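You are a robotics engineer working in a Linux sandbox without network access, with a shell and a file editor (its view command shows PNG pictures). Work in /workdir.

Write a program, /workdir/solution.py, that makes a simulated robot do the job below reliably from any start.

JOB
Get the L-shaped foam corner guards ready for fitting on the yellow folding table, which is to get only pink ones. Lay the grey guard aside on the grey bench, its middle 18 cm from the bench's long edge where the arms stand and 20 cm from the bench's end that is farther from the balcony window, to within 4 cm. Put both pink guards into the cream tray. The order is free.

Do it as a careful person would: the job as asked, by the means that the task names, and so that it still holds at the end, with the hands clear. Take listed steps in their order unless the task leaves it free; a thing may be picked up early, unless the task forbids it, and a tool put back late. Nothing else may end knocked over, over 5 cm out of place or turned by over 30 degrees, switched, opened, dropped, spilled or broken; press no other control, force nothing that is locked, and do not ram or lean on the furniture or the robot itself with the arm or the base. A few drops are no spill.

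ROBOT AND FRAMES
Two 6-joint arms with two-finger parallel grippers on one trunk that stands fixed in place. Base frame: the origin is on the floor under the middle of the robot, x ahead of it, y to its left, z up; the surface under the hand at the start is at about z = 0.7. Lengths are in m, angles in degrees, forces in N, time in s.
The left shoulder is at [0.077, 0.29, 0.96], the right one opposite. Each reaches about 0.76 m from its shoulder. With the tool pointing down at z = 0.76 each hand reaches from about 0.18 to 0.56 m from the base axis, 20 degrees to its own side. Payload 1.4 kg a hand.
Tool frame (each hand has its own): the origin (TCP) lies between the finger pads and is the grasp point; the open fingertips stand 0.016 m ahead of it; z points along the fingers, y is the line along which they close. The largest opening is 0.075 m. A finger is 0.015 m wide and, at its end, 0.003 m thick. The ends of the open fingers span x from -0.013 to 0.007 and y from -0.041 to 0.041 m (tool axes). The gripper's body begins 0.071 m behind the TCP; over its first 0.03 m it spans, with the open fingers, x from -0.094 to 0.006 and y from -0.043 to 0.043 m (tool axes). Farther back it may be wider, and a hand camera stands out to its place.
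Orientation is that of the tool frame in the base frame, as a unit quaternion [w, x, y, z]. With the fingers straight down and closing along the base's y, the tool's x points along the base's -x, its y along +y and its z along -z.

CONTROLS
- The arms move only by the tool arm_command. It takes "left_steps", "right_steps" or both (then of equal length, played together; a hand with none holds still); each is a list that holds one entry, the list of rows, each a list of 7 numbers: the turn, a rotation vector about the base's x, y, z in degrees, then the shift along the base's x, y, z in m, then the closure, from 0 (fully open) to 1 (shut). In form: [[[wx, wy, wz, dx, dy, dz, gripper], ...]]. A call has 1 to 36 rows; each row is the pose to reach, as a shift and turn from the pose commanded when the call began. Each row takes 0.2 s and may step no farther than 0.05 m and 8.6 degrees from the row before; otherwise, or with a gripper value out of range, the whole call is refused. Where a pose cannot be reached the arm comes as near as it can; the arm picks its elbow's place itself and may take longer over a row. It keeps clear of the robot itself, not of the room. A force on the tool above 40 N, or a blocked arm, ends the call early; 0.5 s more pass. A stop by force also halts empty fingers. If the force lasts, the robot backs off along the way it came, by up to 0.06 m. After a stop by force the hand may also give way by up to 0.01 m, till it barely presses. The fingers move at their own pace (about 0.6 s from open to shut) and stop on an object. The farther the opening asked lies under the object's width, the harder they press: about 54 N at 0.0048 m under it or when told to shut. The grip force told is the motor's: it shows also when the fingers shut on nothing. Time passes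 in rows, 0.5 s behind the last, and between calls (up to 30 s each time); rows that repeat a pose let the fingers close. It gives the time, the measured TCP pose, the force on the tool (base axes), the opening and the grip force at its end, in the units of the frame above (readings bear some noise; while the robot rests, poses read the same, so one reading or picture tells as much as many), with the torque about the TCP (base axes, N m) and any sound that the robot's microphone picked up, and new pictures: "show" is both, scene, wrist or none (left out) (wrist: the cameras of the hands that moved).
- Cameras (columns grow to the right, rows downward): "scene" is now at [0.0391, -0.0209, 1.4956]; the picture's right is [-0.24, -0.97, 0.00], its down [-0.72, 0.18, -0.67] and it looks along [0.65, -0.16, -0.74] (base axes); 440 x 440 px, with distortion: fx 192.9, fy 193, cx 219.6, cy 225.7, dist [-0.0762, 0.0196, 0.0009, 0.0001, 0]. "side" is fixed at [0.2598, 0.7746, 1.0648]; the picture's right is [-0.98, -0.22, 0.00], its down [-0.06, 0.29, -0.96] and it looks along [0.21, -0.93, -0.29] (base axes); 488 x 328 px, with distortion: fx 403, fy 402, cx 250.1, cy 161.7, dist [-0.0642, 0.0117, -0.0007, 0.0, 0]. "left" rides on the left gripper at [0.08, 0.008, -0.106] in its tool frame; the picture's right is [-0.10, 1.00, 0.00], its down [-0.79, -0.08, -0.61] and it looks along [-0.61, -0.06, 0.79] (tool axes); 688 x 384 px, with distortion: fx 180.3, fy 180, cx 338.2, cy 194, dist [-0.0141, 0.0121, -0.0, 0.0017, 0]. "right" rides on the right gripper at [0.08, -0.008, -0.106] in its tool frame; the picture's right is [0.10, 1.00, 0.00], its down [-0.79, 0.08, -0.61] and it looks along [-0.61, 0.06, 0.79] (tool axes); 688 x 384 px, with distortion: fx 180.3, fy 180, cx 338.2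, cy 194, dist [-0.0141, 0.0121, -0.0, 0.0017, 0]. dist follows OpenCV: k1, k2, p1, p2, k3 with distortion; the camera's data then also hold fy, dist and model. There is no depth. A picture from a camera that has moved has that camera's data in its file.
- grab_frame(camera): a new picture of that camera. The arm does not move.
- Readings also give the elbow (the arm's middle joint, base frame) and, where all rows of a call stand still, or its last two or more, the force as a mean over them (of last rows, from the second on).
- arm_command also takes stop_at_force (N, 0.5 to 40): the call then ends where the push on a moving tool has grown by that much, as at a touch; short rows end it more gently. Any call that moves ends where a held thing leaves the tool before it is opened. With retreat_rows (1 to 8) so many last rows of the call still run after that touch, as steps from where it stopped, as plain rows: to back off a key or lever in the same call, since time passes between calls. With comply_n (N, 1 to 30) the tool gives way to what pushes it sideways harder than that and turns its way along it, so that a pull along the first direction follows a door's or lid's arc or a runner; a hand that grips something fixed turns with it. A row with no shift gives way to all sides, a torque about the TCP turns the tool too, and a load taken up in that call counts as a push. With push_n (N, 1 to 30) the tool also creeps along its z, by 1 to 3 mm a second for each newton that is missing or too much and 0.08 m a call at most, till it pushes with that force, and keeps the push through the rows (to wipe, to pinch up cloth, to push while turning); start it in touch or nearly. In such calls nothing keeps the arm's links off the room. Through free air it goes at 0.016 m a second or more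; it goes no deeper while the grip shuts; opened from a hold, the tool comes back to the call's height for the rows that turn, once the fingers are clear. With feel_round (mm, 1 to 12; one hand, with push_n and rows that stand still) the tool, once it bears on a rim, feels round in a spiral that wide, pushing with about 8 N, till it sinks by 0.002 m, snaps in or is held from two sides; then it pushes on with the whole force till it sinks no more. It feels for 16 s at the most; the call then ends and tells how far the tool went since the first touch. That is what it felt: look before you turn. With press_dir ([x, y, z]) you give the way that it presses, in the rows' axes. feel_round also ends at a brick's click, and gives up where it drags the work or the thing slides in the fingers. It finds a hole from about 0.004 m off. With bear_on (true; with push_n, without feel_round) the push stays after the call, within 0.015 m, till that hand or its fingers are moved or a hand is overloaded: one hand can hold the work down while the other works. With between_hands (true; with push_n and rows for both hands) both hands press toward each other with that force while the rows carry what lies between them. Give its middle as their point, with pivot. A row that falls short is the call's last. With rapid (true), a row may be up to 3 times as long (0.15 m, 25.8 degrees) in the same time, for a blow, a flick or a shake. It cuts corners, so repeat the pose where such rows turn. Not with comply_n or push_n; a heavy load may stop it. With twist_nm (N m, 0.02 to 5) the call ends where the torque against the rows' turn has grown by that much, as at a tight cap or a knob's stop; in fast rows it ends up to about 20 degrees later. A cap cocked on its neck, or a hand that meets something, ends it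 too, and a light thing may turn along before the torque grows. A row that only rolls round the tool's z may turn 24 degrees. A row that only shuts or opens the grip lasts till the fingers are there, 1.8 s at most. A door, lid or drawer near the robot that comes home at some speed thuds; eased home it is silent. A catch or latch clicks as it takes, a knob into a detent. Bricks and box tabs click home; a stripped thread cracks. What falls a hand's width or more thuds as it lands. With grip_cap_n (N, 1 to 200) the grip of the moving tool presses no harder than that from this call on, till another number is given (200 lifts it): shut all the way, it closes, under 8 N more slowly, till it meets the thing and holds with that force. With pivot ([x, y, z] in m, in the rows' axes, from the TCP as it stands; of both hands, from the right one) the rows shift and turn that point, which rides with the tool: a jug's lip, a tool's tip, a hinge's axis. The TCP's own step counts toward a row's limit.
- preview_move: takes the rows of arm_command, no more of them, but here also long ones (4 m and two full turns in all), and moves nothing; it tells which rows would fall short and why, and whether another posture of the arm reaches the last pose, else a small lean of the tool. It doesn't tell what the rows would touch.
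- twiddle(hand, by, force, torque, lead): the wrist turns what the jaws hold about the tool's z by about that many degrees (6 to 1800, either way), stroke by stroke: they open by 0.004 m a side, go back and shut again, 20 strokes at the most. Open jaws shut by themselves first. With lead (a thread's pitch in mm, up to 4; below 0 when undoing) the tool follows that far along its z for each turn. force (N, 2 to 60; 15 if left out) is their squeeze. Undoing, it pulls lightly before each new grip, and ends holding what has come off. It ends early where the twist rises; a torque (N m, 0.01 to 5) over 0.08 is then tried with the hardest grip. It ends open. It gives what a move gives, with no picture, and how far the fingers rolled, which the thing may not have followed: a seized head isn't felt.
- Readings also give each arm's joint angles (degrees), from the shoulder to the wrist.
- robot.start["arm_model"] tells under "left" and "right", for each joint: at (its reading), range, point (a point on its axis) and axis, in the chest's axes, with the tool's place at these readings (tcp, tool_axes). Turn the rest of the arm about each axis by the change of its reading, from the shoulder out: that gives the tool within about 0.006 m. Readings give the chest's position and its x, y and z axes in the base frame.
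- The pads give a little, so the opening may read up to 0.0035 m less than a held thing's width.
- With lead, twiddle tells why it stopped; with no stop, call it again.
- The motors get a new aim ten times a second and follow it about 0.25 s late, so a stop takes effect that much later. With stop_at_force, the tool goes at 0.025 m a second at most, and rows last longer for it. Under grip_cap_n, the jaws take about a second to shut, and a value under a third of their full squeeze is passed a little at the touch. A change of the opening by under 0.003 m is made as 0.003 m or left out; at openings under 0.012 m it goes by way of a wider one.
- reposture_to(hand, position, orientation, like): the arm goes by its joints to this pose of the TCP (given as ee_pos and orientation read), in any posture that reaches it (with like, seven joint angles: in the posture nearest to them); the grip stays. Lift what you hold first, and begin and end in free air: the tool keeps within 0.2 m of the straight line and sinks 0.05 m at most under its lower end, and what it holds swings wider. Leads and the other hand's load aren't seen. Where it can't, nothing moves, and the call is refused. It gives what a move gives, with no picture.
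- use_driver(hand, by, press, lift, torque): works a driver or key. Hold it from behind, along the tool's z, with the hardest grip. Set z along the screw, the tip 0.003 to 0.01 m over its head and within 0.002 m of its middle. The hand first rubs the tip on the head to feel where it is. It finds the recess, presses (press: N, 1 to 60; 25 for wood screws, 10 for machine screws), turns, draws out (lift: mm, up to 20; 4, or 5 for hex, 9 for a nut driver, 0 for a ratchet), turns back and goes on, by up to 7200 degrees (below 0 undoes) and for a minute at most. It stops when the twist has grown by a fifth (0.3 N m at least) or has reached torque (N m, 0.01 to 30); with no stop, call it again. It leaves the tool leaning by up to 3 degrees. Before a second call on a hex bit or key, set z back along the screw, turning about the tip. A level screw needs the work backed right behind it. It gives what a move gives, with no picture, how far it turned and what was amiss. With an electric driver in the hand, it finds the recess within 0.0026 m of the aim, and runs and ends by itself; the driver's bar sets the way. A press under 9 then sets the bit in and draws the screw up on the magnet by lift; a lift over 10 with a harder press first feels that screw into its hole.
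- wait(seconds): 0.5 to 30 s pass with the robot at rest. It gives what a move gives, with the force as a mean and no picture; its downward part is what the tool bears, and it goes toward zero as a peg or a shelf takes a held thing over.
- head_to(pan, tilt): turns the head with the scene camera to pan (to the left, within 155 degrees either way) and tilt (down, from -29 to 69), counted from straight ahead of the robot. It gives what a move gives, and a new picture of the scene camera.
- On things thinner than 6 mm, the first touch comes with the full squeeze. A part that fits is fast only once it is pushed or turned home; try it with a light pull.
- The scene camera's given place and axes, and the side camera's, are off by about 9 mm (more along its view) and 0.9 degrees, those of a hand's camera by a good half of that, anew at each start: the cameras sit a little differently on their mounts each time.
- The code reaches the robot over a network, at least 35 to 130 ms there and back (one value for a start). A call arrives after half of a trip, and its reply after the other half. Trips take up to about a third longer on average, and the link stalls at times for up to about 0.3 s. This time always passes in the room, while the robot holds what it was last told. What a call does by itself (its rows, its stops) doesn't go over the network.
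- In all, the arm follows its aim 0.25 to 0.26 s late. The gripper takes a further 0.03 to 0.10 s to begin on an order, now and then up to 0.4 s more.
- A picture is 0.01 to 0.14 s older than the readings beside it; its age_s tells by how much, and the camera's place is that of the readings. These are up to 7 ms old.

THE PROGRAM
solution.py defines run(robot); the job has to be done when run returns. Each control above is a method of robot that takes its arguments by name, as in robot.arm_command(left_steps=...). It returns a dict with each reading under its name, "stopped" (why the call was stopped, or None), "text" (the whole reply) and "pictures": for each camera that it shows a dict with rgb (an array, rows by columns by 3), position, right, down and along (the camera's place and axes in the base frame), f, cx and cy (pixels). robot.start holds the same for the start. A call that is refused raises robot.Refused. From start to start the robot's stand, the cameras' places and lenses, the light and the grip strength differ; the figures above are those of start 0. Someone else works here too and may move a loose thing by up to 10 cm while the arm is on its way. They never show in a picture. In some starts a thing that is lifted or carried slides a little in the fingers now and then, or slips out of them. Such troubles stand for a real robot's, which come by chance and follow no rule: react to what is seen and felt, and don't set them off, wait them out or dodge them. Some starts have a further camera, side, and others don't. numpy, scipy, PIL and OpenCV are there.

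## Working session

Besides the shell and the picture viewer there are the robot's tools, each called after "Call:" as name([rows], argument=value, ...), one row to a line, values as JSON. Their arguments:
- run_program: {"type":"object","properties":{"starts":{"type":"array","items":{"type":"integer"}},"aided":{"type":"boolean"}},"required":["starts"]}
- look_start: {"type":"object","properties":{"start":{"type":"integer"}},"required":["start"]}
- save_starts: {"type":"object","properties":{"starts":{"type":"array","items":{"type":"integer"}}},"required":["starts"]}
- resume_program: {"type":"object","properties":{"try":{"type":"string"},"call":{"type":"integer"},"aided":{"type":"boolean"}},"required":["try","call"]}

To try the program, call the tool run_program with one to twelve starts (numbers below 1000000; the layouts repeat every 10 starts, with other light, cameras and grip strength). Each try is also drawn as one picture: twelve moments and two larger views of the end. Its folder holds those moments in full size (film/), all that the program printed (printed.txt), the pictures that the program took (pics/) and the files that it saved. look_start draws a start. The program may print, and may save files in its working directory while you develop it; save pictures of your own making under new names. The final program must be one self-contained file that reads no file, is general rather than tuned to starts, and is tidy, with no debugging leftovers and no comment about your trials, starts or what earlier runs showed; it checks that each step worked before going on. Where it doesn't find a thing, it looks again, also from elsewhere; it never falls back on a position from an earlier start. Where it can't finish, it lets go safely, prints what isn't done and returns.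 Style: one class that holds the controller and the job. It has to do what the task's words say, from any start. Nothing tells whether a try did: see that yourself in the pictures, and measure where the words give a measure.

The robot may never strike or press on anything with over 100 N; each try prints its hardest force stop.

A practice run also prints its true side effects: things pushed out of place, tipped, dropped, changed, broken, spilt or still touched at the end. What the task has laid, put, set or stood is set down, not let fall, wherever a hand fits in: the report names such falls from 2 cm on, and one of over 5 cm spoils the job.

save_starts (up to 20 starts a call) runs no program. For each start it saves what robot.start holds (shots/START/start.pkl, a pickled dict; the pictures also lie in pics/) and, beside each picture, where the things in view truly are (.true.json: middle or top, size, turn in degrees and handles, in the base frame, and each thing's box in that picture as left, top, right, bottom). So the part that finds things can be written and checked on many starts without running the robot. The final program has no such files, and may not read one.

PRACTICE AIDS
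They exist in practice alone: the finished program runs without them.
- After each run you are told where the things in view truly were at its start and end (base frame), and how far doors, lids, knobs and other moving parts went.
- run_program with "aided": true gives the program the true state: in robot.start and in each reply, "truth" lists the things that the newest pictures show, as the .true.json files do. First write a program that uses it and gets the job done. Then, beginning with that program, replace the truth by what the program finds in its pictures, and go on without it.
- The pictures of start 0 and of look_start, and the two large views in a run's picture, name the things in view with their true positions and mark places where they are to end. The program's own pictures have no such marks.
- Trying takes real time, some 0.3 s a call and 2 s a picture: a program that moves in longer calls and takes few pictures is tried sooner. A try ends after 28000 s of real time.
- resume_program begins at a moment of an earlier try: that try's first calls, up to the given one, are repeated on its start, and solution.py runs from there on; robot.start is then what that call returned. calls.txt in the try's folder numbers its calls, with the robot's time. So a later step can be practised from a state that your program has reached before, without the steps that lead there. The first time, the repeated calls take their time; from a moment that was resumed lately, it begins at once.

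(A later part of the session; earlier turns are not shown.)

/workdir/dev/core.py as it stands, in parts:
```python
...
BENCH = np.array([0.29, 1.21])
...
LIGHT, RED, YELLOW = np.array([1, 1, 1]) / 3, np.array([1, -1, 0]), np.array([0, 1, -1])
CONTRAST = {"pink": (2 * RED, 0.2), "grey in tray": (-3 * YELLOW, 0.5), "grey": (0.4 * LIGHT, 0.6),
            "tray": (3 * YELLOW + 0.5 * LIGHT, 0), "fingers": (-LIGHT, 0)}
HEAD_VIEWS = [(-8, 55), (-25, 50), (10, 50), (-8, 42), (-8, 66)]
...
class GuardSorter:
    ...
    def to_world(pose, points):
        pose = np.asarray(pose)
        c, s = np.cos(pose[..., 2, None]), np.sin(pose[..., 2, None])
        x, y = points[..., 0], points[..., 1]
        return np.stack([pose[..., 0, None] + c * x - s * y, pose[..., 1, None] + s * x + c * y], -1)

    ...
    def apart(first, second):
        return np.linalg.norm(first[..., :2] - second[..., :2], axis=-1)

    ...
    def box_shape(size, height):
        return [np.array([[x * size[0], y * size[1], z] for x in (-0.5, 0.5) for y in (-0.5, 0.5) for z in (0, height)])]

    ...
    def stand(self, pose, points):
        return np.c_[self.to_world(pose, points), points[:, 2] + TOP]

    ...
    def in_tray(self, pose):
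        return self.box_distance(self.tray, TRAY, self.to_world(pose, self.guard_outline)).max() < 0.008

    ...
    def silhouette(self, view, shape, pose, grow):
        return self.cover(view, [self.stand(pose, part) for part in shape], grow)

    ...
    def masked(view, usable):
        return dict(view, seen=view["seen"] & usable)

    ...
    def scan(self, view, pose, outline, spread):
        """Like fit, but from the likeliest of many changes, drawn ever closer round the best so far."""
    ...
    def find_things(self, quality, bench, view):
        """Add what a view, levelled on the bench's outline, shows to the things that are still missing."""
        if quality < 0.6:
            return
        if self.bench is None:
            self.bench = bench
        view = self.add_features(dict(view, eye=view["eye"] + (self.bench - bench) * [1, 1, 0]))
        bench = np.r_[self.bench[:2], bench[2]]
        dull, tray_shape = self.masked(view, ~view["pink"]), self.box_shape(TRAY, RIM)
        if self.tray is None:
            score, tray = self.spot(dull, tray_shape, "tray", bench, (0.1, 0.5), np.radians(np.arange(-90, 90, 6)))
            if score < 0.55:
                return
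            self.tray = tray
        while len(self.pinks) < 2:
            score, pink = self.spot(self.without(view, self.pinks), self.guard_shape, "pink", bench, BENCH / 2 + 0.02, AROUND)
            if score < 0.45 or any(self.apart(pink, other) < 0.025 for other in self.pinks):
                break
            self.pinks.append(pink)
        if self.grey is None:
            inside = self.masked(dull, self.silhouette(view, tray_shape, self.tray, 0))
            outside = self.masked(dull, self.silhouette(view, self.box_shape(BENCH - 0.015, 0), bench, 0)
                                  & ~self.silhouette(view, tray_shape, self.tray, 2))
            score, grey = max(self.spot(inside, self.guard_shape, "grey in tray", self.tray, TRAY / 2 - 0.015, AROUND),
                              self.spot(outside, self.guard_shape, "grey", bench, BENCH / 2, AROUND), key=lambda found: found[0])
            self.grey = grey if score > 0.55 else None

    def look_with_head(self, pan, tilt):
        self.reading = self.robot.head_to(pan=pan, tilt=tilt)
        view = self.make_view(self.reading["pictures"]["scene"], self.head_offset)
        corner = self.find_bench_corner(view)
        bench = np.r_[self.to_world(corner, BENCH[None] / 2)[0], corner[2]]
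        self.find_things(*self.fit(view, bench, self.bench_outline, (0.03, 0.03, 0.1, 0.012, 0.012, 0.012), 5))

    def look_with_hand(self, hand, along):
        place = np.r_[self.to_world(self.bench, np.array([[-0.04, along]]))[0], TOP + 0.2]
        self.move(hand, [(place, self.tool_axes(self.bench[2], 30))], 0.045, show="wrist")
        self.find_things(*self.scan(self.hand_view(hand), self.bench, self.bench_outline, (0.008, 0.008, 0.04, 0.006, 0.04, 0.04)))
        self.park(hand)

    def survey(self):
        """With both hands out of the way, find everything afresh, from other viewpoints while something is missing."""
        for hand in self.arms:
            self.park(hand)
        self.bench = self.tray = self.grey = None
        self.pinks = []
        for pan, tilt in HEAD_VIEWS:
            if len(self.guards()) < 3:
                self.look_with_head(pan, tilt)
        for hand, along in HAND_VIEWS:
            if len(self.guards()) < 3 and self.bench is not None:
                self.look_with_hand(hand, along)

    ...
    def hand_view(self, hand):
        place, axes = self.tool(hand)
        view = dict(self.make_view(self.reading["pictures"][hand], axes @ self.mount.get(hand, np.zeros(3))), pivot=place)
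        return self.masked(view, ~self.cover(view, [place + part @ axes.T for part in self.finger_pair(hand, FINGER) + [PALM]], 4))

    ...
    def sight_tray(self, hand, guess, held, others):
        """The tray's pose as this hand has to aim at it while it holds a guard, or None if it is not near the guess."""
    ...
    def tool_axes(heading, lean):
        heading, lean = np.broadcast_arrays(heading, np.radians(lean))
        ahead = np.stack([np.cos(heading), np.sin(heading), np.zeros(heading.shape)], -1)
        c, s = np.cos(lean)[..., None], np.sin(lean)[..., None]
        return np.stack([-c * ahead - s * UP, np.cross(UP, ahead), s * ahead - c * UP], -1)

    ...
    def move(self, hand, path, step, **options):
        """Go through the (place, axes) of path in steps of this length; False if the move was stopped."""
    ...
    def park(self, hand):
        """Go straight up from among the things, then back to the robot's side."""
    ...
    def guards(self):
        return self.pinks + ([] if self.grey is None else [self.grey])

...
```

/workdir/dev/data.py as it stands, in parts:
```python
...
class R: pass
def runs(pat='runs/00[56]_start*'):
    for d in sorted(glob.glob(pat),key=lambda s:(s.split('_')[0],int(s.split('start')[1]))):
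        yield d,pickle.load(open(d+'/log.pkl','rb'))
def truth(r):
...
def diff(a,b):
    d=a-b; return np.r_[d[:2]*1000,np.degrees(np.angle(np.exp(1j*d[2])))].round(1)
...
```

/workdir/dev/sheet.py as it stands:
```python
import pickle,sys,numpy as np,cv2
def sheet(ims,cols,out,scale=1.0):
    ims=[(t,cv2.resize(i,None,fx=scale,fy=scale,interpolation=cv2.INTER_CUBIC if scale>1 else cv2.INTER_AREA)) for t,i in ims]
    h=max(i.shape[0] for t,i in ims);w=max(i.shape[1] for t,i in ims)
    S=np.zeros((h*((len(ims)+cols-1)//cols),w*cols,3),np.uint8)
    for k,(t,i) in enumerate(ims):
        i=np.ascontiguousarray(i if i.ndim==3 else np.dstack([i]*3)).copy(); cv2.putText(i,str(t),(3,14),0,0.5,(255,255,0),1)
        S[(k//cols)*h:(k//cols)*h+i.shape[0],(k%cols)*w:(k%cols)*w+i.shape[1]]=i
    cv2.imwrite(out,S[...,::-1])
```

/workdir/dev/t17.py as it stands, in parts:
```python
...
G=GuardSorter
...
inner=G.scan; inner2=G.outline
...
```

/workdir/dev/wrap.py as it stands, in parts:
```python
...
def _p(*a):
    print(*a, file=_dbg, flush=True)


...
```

```bash
cd /workdir && cat > dev/t29.py <<'E'
from t17 import *
import core
cases=[]
for pat in ('runs/010*','runs/009*','runs/012*'):
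  for d,L in runs(pat):
    E=pickle.load(open(d+'/events.pkl','rb')); r=R(); r.start=L[0][1]; j=G(r)
    for i,(name,st,a,res) in enumerate(E):
        if name!='sight_tray' or res is None: continue
        tr=next(e for e in E[i:] if e[0]=='transfer'); shift=a[1]-st['tray']; others=[o+shift for o in tr[2][4]]
        cases.append((d,j,st,L[st['n']][1],a[:3],others,res))
for spec in sys.argv[1:]:
    y,l,s=map(float,spec.split(','))
    core.CONTRAST['tray']=(y*YELLOW+l*LIGHT,s)
    out=[]
    for d,j,st,rep,a,others,res in cases:
        j.mount=st['mount']; j.tray=st['tray']; j.bench=st['bench']; j.reading=rep
        fits=[]
        def sc(*b):
            r=inner(j,*b); fits.append(r); return r
        j.scan=sc
        j.sight_tray(*a,others)
        q,p,v=fits[0]
        rival=max((f[0] for f in fits if j.apart(f[1],p)>0.02),default=0)
        out.append((q,q-rival,j.apart(p,res)*1000,j.apart(p,a[1])*1000))
    o=np.array(out)
    print(spec,'q',np.percentile(o[:,0],[0,5,25,50]),'margin',np.sort(o[:,1])[:5],np.median(o[:,1]).round(2),'dv1',np.percentile(o[:,2],[50,90,100]),'dguess',np.percentile(o[:,3],[50,90,100]),flush=True)
E
(OMP_NUM_THREADS=1 OPENBLAS_NUM_THREADS=1 python3 dev/t29.py 3,0.5,0 3,0,0 4,0,0.15 > dev/o1.txt &  OMP_NUM_THREADS=1 OPENBLAS_NUM_THREADS=1 python3 dev/t29.py 3,0.2,0.2 5,0.3,0 3,0,0.4 > dev/o2.txt; wait); cat dev/o1.txt dev/o2.txt
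```

```text
3,0.5,0 q [0.692 0.791 0.943 0.972] margin [-0.063 -0.045  0.03   0.038  0.062] 0.2 dv1 [0.    0.001 6.516] dguess [ 4.93   8.805 10.501]
3,0,0 q [0.63  0.666 0.77  0.864] margin [-0.103 -0.097 -0.057 -0.053 -0.025] 0.19 dv1 [ 0.615  8.35  19.833] dguess [ 5.53  10.669 16.514]
4,0,0.15 q [0.75  0.882 0.942 0.969] margin [-0.016  0.04   0.072  0.094  0.104] 0.18 dv1 [ 0.37   2.976 15.868] dguess [ 5.273  8.997 10.738]
3,0.2,0.2 q [0.812 0.875 0.95  0.976] margin [0.053 0.08  0.081 0.084 0.109] 0.2 dv1 [ 0.218  1.302 15.828] dguess [ 5.172  9.331 10.713]
5,0.3,0 q [0.741 0.896 0.955 0.978] margin [-0.01   0.037  0.046  0.094  0.11 ] 0.21 dv1 [ 0.13   1.319 14.234] dguess [ 5.125  9.204 10.71 ]
3,0,0.4 q [0.805 0.855 0.948 0.973] margin [0.059 0.068 0.084 0.094 0.101] 0.18 dv1 [ 0.555  4.811 16.011] dguess [ 5.439  9.051 10.845]
```

```bash
cd /workdir && (OMP_NUM_THREADS=1 OPENBLAS_NUM_THREADS=1 python3 dev/t29.py 4,0.3,0.25 4,0.2,0.3 2.5,0.2,0.25 > dev/o1.txt &  OMP_NUM_THREADS=1 OPENBLAS_NUM_THREADS=1 python3 dev/t29.py 3,0.3,0.3 4,0.4,0.2 3,0.1,0.25 > dev/o2.txt; wait); cat dev/o1.txt dev/o2.txt; ls shots | head -80 | tr '\n' ' '; for f in dev/t2[0-6].py; do echo "== $f"; head -12 $f | cut -c1-170; done
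```

```text
4,0.3,0.25 q [0.812 0.883 0.948 0.978] margin [0.059 0.085 0.087 0.092 0.107] 0.18 dv1 [ 0.168  1.775 15.83 ] dguess [ 5.458  9.538 11.164]
4,0.2,0.3 q [0.781 0.904 0.946 0.974] margin [0.007 0.039 0.094 0.119 0.121] 0.18 dv1 [ 0.297  1.166 15.85 ] dguess [ 5.424  9.212 10.649]
2.5,0.2,0.25 q [0.781 0.889 0.951 0.974] margin [0.016 0.059 0.071 0.094 0.106] 0.21 dv1 [ 0.306  1.847 15.833] dguess [ 5.352  9.251 10.885]
3,0.3,0.3 q [0.812 0.882 0.94  0.973] margin [0.039 0.065 0.088 0.096 0.101] 0.18 dv1 [ 0.213  1.593 15.804] dguess [ 5.229  9.515 10.819]
4,0.4,0.2 q [0.781 0.898 0.967 0.985] margin [0.059 0.078 0.084 0.108 0.111] 0.2 dv1 [ 0.107  0.72  15.763] dguess [ 5.152  9.256 10.723]
3,0.1,0.25 q [0.75  0.896 0.944 0.973] margin [0.01  0.076 0.13  0.132 0.133] 0.19 dv1 [ 0.366  2.273 15.84 ] dguess [ 5.184  8.835 10.627]
0 1 10 11 12 13 14 15 16 17 18 19 2 3 4 5 6 7 8 9 == dev/t20.py
from data import *
for d,L in runs('runs/011*'):
    prev=None
    for i,(tag,r,_) in enumerate(L):
        if tag.startswith('survey'):
            s=[(t['name'][:5],t['centre'],round(t['yaw']+90),t['tilt']) for t in r['truth'] if 'corner guard' in t['name'] and 'yaw' in t]
            if prev is not None:
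                ch=[x for x in s if x not in prev]
                print(d[5:],i,ch)
            prev=s
print([t for t in r['truth'] if 'corner guard' in t['name']][0])
== dev/t21.py
from t17 import *
want={'1':[32,45,50],'2':[60,65,75],'3':[59,64,69],'4':[73],'5':[83,88,93],'7':[16,41],'8':[57,62,67]}
ims=[]
for d,L in runs('runs/011*'):
    n=d[14:]
    E=pickle.load(open(d+'/events.pkl','rb'))
    for k in want.get(n,[]):
        name,st,a,res=next(e for e in E if e[0]=='sight_guard' and e[1]['n']>k)
        r=R(); r.start=L[0][1]; j=G(r); j.mount=st['mount']; j.tray=st['tray']; j.bench=st['bench']; j.reading=L[st['n']][1]
        j.sight_guard(*a); q,p,v=last['r']
        im=draw(j,v,last['shape'],p); im[~v['seen']]//=2
        ims.append((f'{n}@{st["n"]} {a[0]} {q:.2f}',im[20:260,190:490]))
== dev/t22.py
from t17 import *
from scipy.spatial.transform import Rotation
rng=np.random.default_rng(0)
def fitq(j,a,shape,guess=None):
    hand,kind,g,doubt,others=a; g=g if guess is None else guess
    view=j.hand_view(hand)
    for o in others: view=j.masked(view,~j.silhouette(view,j.guard_shape,o,2))
    if kind=='grey' and j.in_tray(g): kind='grey in tray'
    return j.scan(view,g,j.outline(view,shape,kind),(doubt,doubt,10*doubt,0.006,0.04,0.04))
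ims=[]
for pat in ('runs/011*','runs/010_start2*'):
  for d,L in runs(pat):
== dev/t23.py
from t17 import *
from scipy.spatial.transform import Rotation
ims=[]
def attitudes(j):
    for flip in (0,np.pi):
        for tilt in np.radians([25,55,90]):
            for way in np.arange(8)*np.pi/4:
                turn=Rotation.from_rotvec(tilt*np.array([np.cos(way),np.sin(way),0]))*Rotation.from_rotvec([flip,0,0])
                sh=turn.apply(np.vstack(j.guard_shape)-TALL/2*UP)
                yield (round(np.degrees(flip)),round(np.degrees(tilt)),round(np.degrees(way))),np.split(sh-sh[:,2].min()*UP,2)
for n,ks in (('5',[85,90,95,100]),('8',[59,64,69,74])):
    d='runs/011_start'+n; L=pickle.load(open(d+'/log.pkl','rb'))
== dev/t24.py
from t17 import *
import core
rng=np.random.default_rng(0)
print('tray check with a wrong guess')
for d,L in runs('runs/010*'):
    E=pickle.load(open(d+'/events.pkl','rb')); r=R(); r.start=L[0][1]; j=G(r); out=''
    for name,st,a,res in E:
        if name!='sight_tray': continue
        j.mount=st['mount']; j.tray=st['tray']; j.bench=st['bench']; j.reading=L[st['n']][1]
        j.sight_tray(*a); out+=f' || {last["r"][0]:.2f}:'
        for k in range(4):
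            an=rng.uniform(0,6.28); sh=rng.uniform(0.03,0.1)
== dev/t25.py
from t17 import *
rng=np.random.default_rng(0)
print('tray check')
for pat in ('runs/010*','runs/009*'):
  for d,L in runs(pat):
    E=pickle.load(open(d+'/events.pkl','rb')); r=R(); r.start=L[0][1]; j=G(r); out=''
    for i,(name,st,a,res) in enumerate(E):
        if name!='sight_tray': continue
        tr=next(e for e in E[i:] if e[0]=='transfer'); shift=a[1]-st['tray']; others=[o+shift for o in tr[2][4]]
        j.mount=st['mount']; j.tray=st['tray']; j.bench=st['bench']; j.reading=L[st['n']][1]
        t0=time.time(); p=j.sight_tray(*a,others); out+=f' || {None if p is None else diff(p,res)} {time.time()-t0:.1f}s:'
        for k in range(3 if '010' in pat else 0):
== dev/t26.py
from t17 import *
print('hand views as a second viewpoint')
inner_ft=G.find_things; inner_spot=G.spot; sc=[]
def spot(self,*a):
    r=inner_spot(self,*a); sc.append(f'{a[2]} {r[0]:.2f}'); return r
G.spot=spot
for d,L in runs('runs/010*'):
    E=pickle.load(open(d+'/events.pkl','rb')); r=R(); r.start=L[0][1]; j=G(r)
    for i,(tag,rep,_) in enumerate(L):
        if not tag.startswith('calibrate'): continue
        st=next(e[1] for e in E if e[0]=='transfer' and e[1]['n']==i-1); h=[h for h in ('left','right') if h in rep['pictures']][0]
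        j.mount={}; j.bench=st['bench']; j.tray=st['tray']; j.grey=None; j.pinks=[]; j.reading=rep; sc.clear()
```

```bash
cd /workdir && sed -i 's/"tray": (3 \* YELLOW + 0.5 \* LIGHT, 0), "fingers"/"tray": (4 * YELLOW + 0.4 * LIGHT, 0.2), "fingers"/' dev/core.py && grep -n '"tray": (' dev/core.py && cat > dev/t30.py <<'E'
from t17 import *
inner_spot=G.spot; sc=[]
def spot(self,*a):
    r=inner_spot(self,*a); sc.append((a[2],r[0])); return r
G.spot=spot
errs=[];bad=0;n=0;scores={}
for pat in ('runs/010*','runs/009*','runs/012*'):
  for d,L in runs(pat):
    r=R(); r.start=L[0][1]; j=G(r)
    for tag,rep,_ in L[1:]:
        if 'scene' not in rep.get('pictures',{}) or 'truth' not in rep: continue
        r.head_to=lambda **k: rep
        j.bench=j.tray=j.grey=None; j.pinks=[]; sc.clear()
        j.look_with_head(0,0); T=truth(rep); n+=1
        if len(j.guards())<3: bad+=1; print(d,tag,'missing',sc); continue
        off=np.r_[(j.bench-T['bench'])[:2],0]
        e=[diff(j.tray-off,T['tray']),diff(j.grey-off,T['grey'])]+[min((diff(p-off,t) for t in T['pink']),key=lambda e:np.hypot(*e[:2])) for p in j.pinks]
        errs.append(e)
        scores.setdefault('tray',[]).append(sc[0][1]); scores.setdefault('pink',[]).append(min(sc[1][1],sc[2][1])); scores.setdefault('grey',[]).append(max(sc[3][1],sc[4][1])); scores.setdefault('nogrey',[]).append(min(sc[3][1],sc[4][1]))
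e=np.abs(np.array(errs)); print(n,bad); print('max',e.max(0)); print('p90',np.percentile(e,90,axis=0))
for k,v in scores.items(): print(k,np.percentile(v,[0,5,50,95,100]))
E
export OMP_NUM_THREADS=1 OPENBLAS_NUM_THREADS=1; (python3 dev/t30.py > dev/o1.txt 2>&1 & sed "s/for pat in ('runs\/010\*','runs\/009\*')/for pat in ('runs\/010*',)/" dev/t25.py > dev/t25b.py; python3 dev/t25b.py > dev/o2.txt 2>&1; wait); cat dev/o1.txt dev/o2.txt
```

```text
42:            "tray": (4 * YELLOW + 0.4 * LIGHT, 0.2), "fingers": (-LIGHT, 0)}
136 0
max [[ 3.8 10.2  1.6]
 [11.   8.6 21.1]
 [ 6.7 13.9  6.2]
 [ 6.8 11.5  5.4]]
p90 [[2.   4.9  0.9 ]
 [5.95 4.25 4.  ]
 [4.   6.7  2.6 ]
 [4.45 5.95 2.95]]
tray [0.675 0.712 0.798 0.836 0.851]
pink [0.616 0.659 0.718 0.756 0.777]
grey [0.65  0.658 0.684 0.745 0.771]
nogrey [0.186 0.221 0.29  0.42  0.481]
tray check
13  || [-0.1 -0.   0. ] 2.2s: 5cm rej 3cm rej 9cm rej || [ 5.7 -3.5 -1.7] 2.0s: 8cm rej 10cm rej 3cm rej
14  || [ 0.1  0.1 -0. ] 2.0s: 3cm rej 4cm rej 7cm rej || [-0. -0.  0.] 2.1s: 6cm rej 4cm rej 8cm rej
15  || [-0.1 -0.1 -0. ] 1.7s: 6cm rej 10cm rej 8cm rej || [ 0. -0. -0.] 2.0s: 6cm rej 8cm rej 5cm rej
16  || [ 0.  0. -0.] 1.8s: 9cm rej 6cm rej 5cm rej || [ 5.5 -3.1 -1. ] 1.9s: 5cm rej 9cm rej 7cm rej
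17  || [ 0.  0. -0.] 1.9s: 9cm rej 5cm rej 3cm rej || [ 0.5 -1.1  0.1] 2.5s: 4cm rej 9cm rej 3cm ACC m15
18  || [ 0. -0.  0.] 2.2s: 4cm rej 7cm rej 8cm rej || [0.7 0.2 0.1] 2.2s: 10cm rej 4cm rej 9cm rej
19  || [-0. -0.  0.] 2.3s: 10cm rej 6cm rej 10cm rej || [ 4.1 -3.4 -1.8] 2.2s: 6cm rej 6cm rej 9cm rej
20  || [ 0.  0. -0.] 1.6s: 8cm rej 10cm rej 8cm rej || [0. 0. 0.] 1.7s: 10cm rej 9cm rej 10cm rej
21  || [ 0.  0. -0.] 2.2s: 10cm rej 9cm rej 5cm rej || [0.5 0.2 0. ] 1.9s: 9cm rej 7cm rej 10cm rej
22  || [ 0.1 -0.1 -0. ] 2.0s: 8cm rej 3cm rej 3cm rej || [-0.   0.1  0. ] 2.1s: 7cm rej 3cm rej 3cm rej
23  || [-0.1 -0.   0. ] 2.1s: 6cm rej 7cm rej 5cm rej || [ 0.2 -0.2  0.1] 2.1s: 5cm rej 5cm rej 7cm rej
24  || [ 0.  0. -0.] 1.9s: 7cm rej 6cm rej 7cm rej || [0.1 0.1 0. ] 1.8s: 6cm rej 7cm rej 4cm rej
118.00000000000001
```

```bash
cd /workdir && cat dev/t26.py; export OMP_NUM_THREADS=2; python3 dev/t26.py
```

```text
from t17 import *
print('hand views as a second viewpoint')
inner_ft=G.find_things; inner_spot=G.spot; sc=[]
def spot(self,*a):
    r=inner_spot(self,*a); sc.append(f'{a[2]} {r[0]:.2f}'); return r
G.spot=spot
for d,L in runs('runs/010*'):
    E=pickle.load(open(d+'/events.pkl','rb')); r=R(); r.start=L[0][1]; j=G(r)
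    for i,(tag,rep,_) in enumerate(L):
        if not tag.startswith('calibrate'): continue
        st=next(e[1] for e in E if e[0]=='transfer' and e[1]['n']==i-1); h=[h for h in ('left','right') if h in rep['pictures']][0]
        j.mount={}; j.bench=st['bench']; j.tray=st['tray']; j.grey=None; j.pinks=[]; j.reading=rep; sc.clear()
        q,b,v=j.scan(j.hand_view(h),j.bench,j.bench_outline,(0.008,0.008,0.04,0.006,0.04,0.04)); j.find_things(1,b,v)
        print(d[14:],h[0],f'{q:.2f}',diff(b,j.bench),'grey',None if j.grey is None else diff(j.grey,st['grey']),[min((diff(p,t) for t in st['pinks']),key=lambda e:np.hypot(*e[:2])) for p in j.pinks],sc,flush=True)
hand views as a second viewpoint
13 r 0.83 [ 0.9 -3.4 -4. ] grey [-12.3 -12.5  -2.9] [array([-1.4, -7.8, -0. ]), array([ 7.9,  0. , -4. ])] ['pink 0.82', 'pink 0.75', 'grey in tray 0.76', 'grey 0.37']
13 l 0.68 [-1.9 -0.8  0.1] grey None [array([ 0.9, -2. ,  1.9]), array([1.1, 5.4, 1.2])] ['pink 0.81', 'pink 0.65', 'grey in tray 0.23', 'grey 0.52']
14 r 0.70 [-0.6 -0.8 -0.9] grey [-1.3  1.6  2.2] [array([-4. ,  3.9,  2.7]), array([-0.1, 13. , -1. ])] ['pink 0.79', 'pink 0.72', 'grey in tray 0.74', 'grey 0.35']
14 l 0.63 [0.5 0.7 1.9] grey [18.   1.4  1.2] [array([4.7, 4. , 4. ]), array([ 4.3, 13.3,  3.5])] ['pink 0.83', 'pink 0.52', 'grey in tray 0.25', 'grey 0.62']
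15 r 0.72 [ 8.2 -2.3 -3.8] grey [-7.4 23.6 -3.5] [array([ 4.8, 24.7, -1.7]), array([13.6, 27.9, -2.4])] ['pink 0.79', 'pink 0.71', 'grey in tray 0.73', 'grey 0.43']
15 l 0.71 [ 1.1 -2.1 -1.8] grey None [array([ 0.8,  9.8, -1. ]), array([ 3.2, 20.9, -3.9])] ['pink 0.83', 'pink 0.56', 'grey in tray 0.22', 'grey 0.50']
16 r 0.70 [ 1.8 -2.9 -4.6] grey [-4.4  2.9 -3.5] [array([ 9. ,  1.7, -4.1]), array([19.8,  6.3, -4.1])] ['pink 0.80', 'pink 0.73', 'grey in tray 0.73', 'grey 0.28']
16 l 0.75 [ 4.2 -1.1  0.4] grey [  1.4 -11.6   1.3] [array([-6.3, -2.1, -1. ]), array([  1.3, -10.4,  78.9])] ['pink 0.69', 'pink 0.52', 'grey in tray 0.29', 'grey 0.59']
17 r 0.74 [-0.9 -4.5 -3.6] grey [-11.2  10.7  -0.1] [array([-1.1, 25.6, -3.9]), array([14.3, 56.2,  2.8])] ['pink 0.60', 'pink 0.55', 'grey in tray 0.76', 'grey 0.28']
17 l 0.71 [-4.1 -2.7 -0.3] grey [12.4 80.6  2.3] [array([ 2.9, 25.5,  3.2]), array([ 2.1, 40.3,  4. ])] ['pink 0.84', 'pink 0.59', 'grey in tray 0.28', 'grey 0.64']
18 r 0.74 [ 0.7 -0.6 -0. ] grey [ 2.6 14.7  0.5] [array([-1.6, 11.2,  3.9]), array([-3.5, 16.5,  2.2])] ['pink 0.80', 'pink 0.71', 'grey in tray 0.76', 'grey 0.39']
18 l 0.77 [-1.6 -3.2 -1.6] grey [ 5.3 58.2  4.6] [array([-0.2,  5.2, -1.2]), array([ 0.2, 15.5, -4.1])] ['pink 0.84', 'pink 0.51', 'grey in tray 0.20', 'grey 0.59']
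19 r 0.69 [10.  -3.4 -6.3] grey [-10.6   3.7  -5.5] [array([ 9.5,  5.1, -5.9]), array([24.8,  6.4, -4.9])] ['pink 0.81', 'pink 0.74', 'grey in tray 0.75', 'grey 0.40']
19 l 0.79 [ 2.3 -1.6 -3.6] grey [-24.4 -13.5  -3.5] [array([ -1.6, -17. ,  -4.6]), array([  9.8, -18.4,  -3.5])] ['pink 0.83', 'pink 0.69', 'grey in tray 0.36', 'grey 0.60']
20 r 0.70 [-3.2  1.7  3.8] grey [13.4 -0.9  1.2] [array([-0.9, -8.9,  4.2]), array([-10. , -15.4,   5.2])] ['pink 0.81', 'pink 0.72', 'grey in tray 0.74', 'grey 0.32']
20 l 0.71 [16.  -0.7  0.6] grey [  6.4 -14.1  -0.7] [array([ 1.4, -6.4, -0.8]), array([ 1.1, -2.4,  1.2])] ['pink 0.82', 'pink 0.67', 'grey in tray 0.29', 'grey 0.58']
21 r 0.75 [3.6 1.3 0.4] grey [-0.   8.4 -0.5] [array([-4.1,  9.9,  1.6]), array([-4.7, 13.4, -1. ])] ['pink 0.80', 'pink 0.72', 'grey in tray 0.74', 'grey 0.32']
21 l 0.63 [ 2.7 -0.2 -1.7] grey [ -3.3 -16.4  10.5] [array([  2.8, -13.2,  -3.5]), array([  7.6, -15.6,  -1.7])] ['pink 0.83', 'pink 0.69', 'grey in tray 0.29', 'grey 0.61']
22 r 0.64 [-4.8 -1.3 -0.6] grey [  3.8 -15.4  -2.2] [array([  3.3, -23.4,  -3.9]), array([  4.3, -30.7,  -2.5])] ['pink 0.74', 'pink 0.74', 'grey in tray 0.77', 'grey 0.45']
22 l 0.72 [ 1.2 -1.5 -3.1] grey [-18.5 -11.9  -3.7] [array([  0.9, -11.6,  -2. ]), array([  8.7, -10.7,  -1.3])] ['pink 0.82', 'pink 0.68', 'grey in tray 0.32', 'grey 0.63']
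23 r 0.78 [ 3.4 -3.3 -5.4] grey [-12.2   9.3  -6.7] [array([ 2. , 16.3, -4.9]), array([17.5, 42.1,  0.5])] ['pink 0.76', 'pink 0.64', 'grey in tray 0.71', 'grey 0.38']
23 l 0.67 [-4.8 -3.9 -3.6] grey None [array([ 5.1, 23.9,  2.5])] ['pink 0.84', 'pink 0.44', 'grey in tray 0.25', 'grey 0.46']
24 r 0.60 [-1.8  1.4  1.6] grey [ 3.8 18.9  0.3] [array([ 0.7, 13. , -0.9]), array([-2.7,  0.5, -4.3])] ['pink 0.80', 'pink 0.71', 'grey in tray 0.74', 'grey 0.43']
24 l 0.65 [-4.3 -2.7 -3.3] grey None [array([ 6.2, 13.4, -1.8]), array([10.8, 20.4,  1.6])] ['pink 0.82', 'pink 0.61', 'grey in tray 0.25', 'grey 0.49']
```

```bash
cd /workdir && python3 - <<'E'
s=open('dev/core.py').read()
old=s[s.index("    def look_with_hand"):s.index("    def survey")]
new='''    def look_with_hand(self, hand, along):
        """Look from a hand at the stretch of the bench below it."""
        stretch = np.r_[self.to_world(self.bench, np.array([[0, along]]))[0], self.bench[2]]
        place = self.stand(stretch, np.array([[-0.04, 0, 0.2]]))[0]
        self.move(hand, [(place, self.tool_axes(stretch[2], 30))], 0.045, show="wrist")
        quality, bench, view = self.scan(self.hand_view(hand), self.bench, self.bench_outline, (0.008, 0.008, 0.04, 0.006, 0.04, 0.04))
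        self.find_things(quality, bench, self.masked(view, self.silhouette(view, self.box_shape((BENCH[0], 0.4), 0.05), stretch, 0)))
        self.park(hand)

'''
s=s.replace(old,new).replace("        if quality < 0.6:\n            return\n        if self.bench is None","        if quality < 0.55:\n            return\n        if self.bench is None")
open('dev/core.py','w').write(s)
E
cat > dev/probe.py <<'E'


# ---- development probes: wrong or missing estimates, to exercise the fallback branches ----
_count = {"survey": 0, "transfer": 0}
_survey, _head, _transfer, _close = GuardSorter.survey, GuardSorter.look_with_head, GuardSorter.transfer, GuardSorter.close_in


def _probe_survey(self):
    _count["survey"] += 1
    _survey(self)
    if _count["survey"] == 2:
        self.grey = self.grey + [-0.03, 0.06, 0] if self.in_tray(self.grey) else self.grey
        self.pinks = [pink + [-0.03, 0.06, 0] for pink in self.pinks]
        _p("      PROBE guard estimates shifted")
    if _count["survey"] == 4:
        self.tray = self.tray + [-0.02, -0.05, 0]
        _p("      PROBE tray estimate shifted")


def _probe_head(self, pan, tilt):
    _head(self, pan, tilt)
    if _count["survey"] == 1:
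        self.pinks = sorted(self.pinks, key=lambda pink: pink[1])[:1]
        self.grey = None
        _p("      PROBE head finds withheld")


GuardSorter.survey, GuardSorter.look_with_head = _probe_survey, _probe_head
E
cat dev/core.py dev/wrap.py dev/probe.py > solution.py; python3 -c "import solution"
```

```text
(no output)
```

Call:
run_program(starts=[3,4,5], aided=true)

```text
start 3: the program ran to its end; ended at 234 s after 89 calls; force stops 0; side effects: none; picture: runs/013_start3/film.png
truly, at the start (base frame, m): spare corner guard middle [0.512, -0.08, 0.719], turned -90.0 degrees; grey bench top [0.465, 0.105, 0.7], turned -90.0 degrees; corner guard middle [0.492, 0.12, 0.717], turned -90.0 degrees; guard tray middle [0.49, -0.08, 0.717], turned -90.0 degrees; corner guard middle [0.512, 0.28, 0.717], turned -90.0 degrees
truly, at the end (base frame, m): spare corner guard middle [0.506, -0.282, 0.717], turned -85.0 degrees; grey bench top [0.465, 0.105, 0.7], turned -90.0 degrees; corner guard middle [0.455, -0.033, 0.719], turned -129.0 degrees; guard tray middle [0.484, -0.072, 0.717], turned -90.0 degrees; corner guard middle [0.519, -0.099, 0.719], turned -88.0 degrees
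Done: the grey guard lies aside and both pink guards are in the tray.

start 4: the program ran to its end; ended at 233 s after 89 calls; force stops 0; side effects: none; picture: runs/013_start4/film.png
truly, at the start (base frame, m): spare corner guard middle [0.562, -0.08, 0.719], turned -90.0 degrees; grey bench top [0.515, 0.105, 0.7], turned -90.0 degrees; corner guard middle [0.542, 0.12, 0.717], turned -90.0 degrees; guard tray middle [0.54, -0.08, 0.717], turned -90.0 degrees; corner guard middle [0.562, 0.28, 0.717], turned -90.0 degrees
truly, at the end (base frame, m): spare corner guard middle [0.549, -0.311, 0.717], turned -87.0 degrees; grey bench top [0.515, 0.105, 0.7], turned -90.0 degrees; corner guard middle [0.493, -0.043, 0.719], turned -119.0 degrees; guard tray middle [0.538, -0.075, 0.717], turned -91.0 degrees; corner guard middle [0.574, -0.103, 0.719], turned -91.0 degrees
truly, parts that move: spray bottle trigger turns from 0 (shut) to 20 (open) degrees: -0 at the start, -0 to -0 on the way, -0 at the end; inner table legs turns from 0 (shut) to 60 (open) degrees: -0 at the start, -0 to -0 on the way, -0 at the end
Done: the grey guard lies aside and both pink guards are in the tray.

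start 5: the program ran to its end; ended at 706 s after 222 calls; force stops 0; side effects: guard tray was pushed out of place; picture: runs/013_start5/film.png
truly, at the start (base frame, m): spare corner guard middle [0.512, -0.13, 0.719], turned -90.0 degrees; grey bench top [0.465, 0.055, 0.7], turned -90.0 degrees; corner guard middle [0.492, 0.07, 0.717], turned -90.0 degrees; guard tray middle [0.49, -0.13, 0.717], turned -90.0 degrees; corner guard middle [0.512, 0.23, 0.717], turned -90.0 degrees
truly, at the end (base frame, m): spare corner guard middle [0.494, -0.338, 0.717], turned 177.0 degrees; grey bench top [0.465, 0.055, 0.7], turned -90.0 degrees; corner guard middle [0.437, 0.316, 0.726], turned 33.0 degrees; guard tray middle [0.438, 0.185, 0.738], turned -100.0 degrees; corner guard middle [0.522, 0.22, 0.72], turned -90.0 degrees
truly, parts that move: spray bottle trigger turns from 0 (shut) to 20 (open) degrees: -0 at the start, -0 to -0 on the way, -0 at the end
Not done: the pink guard at [0.45 0.33] is not in its place; the pink guard at [ 0.44 -0.54] is not in its place.
```

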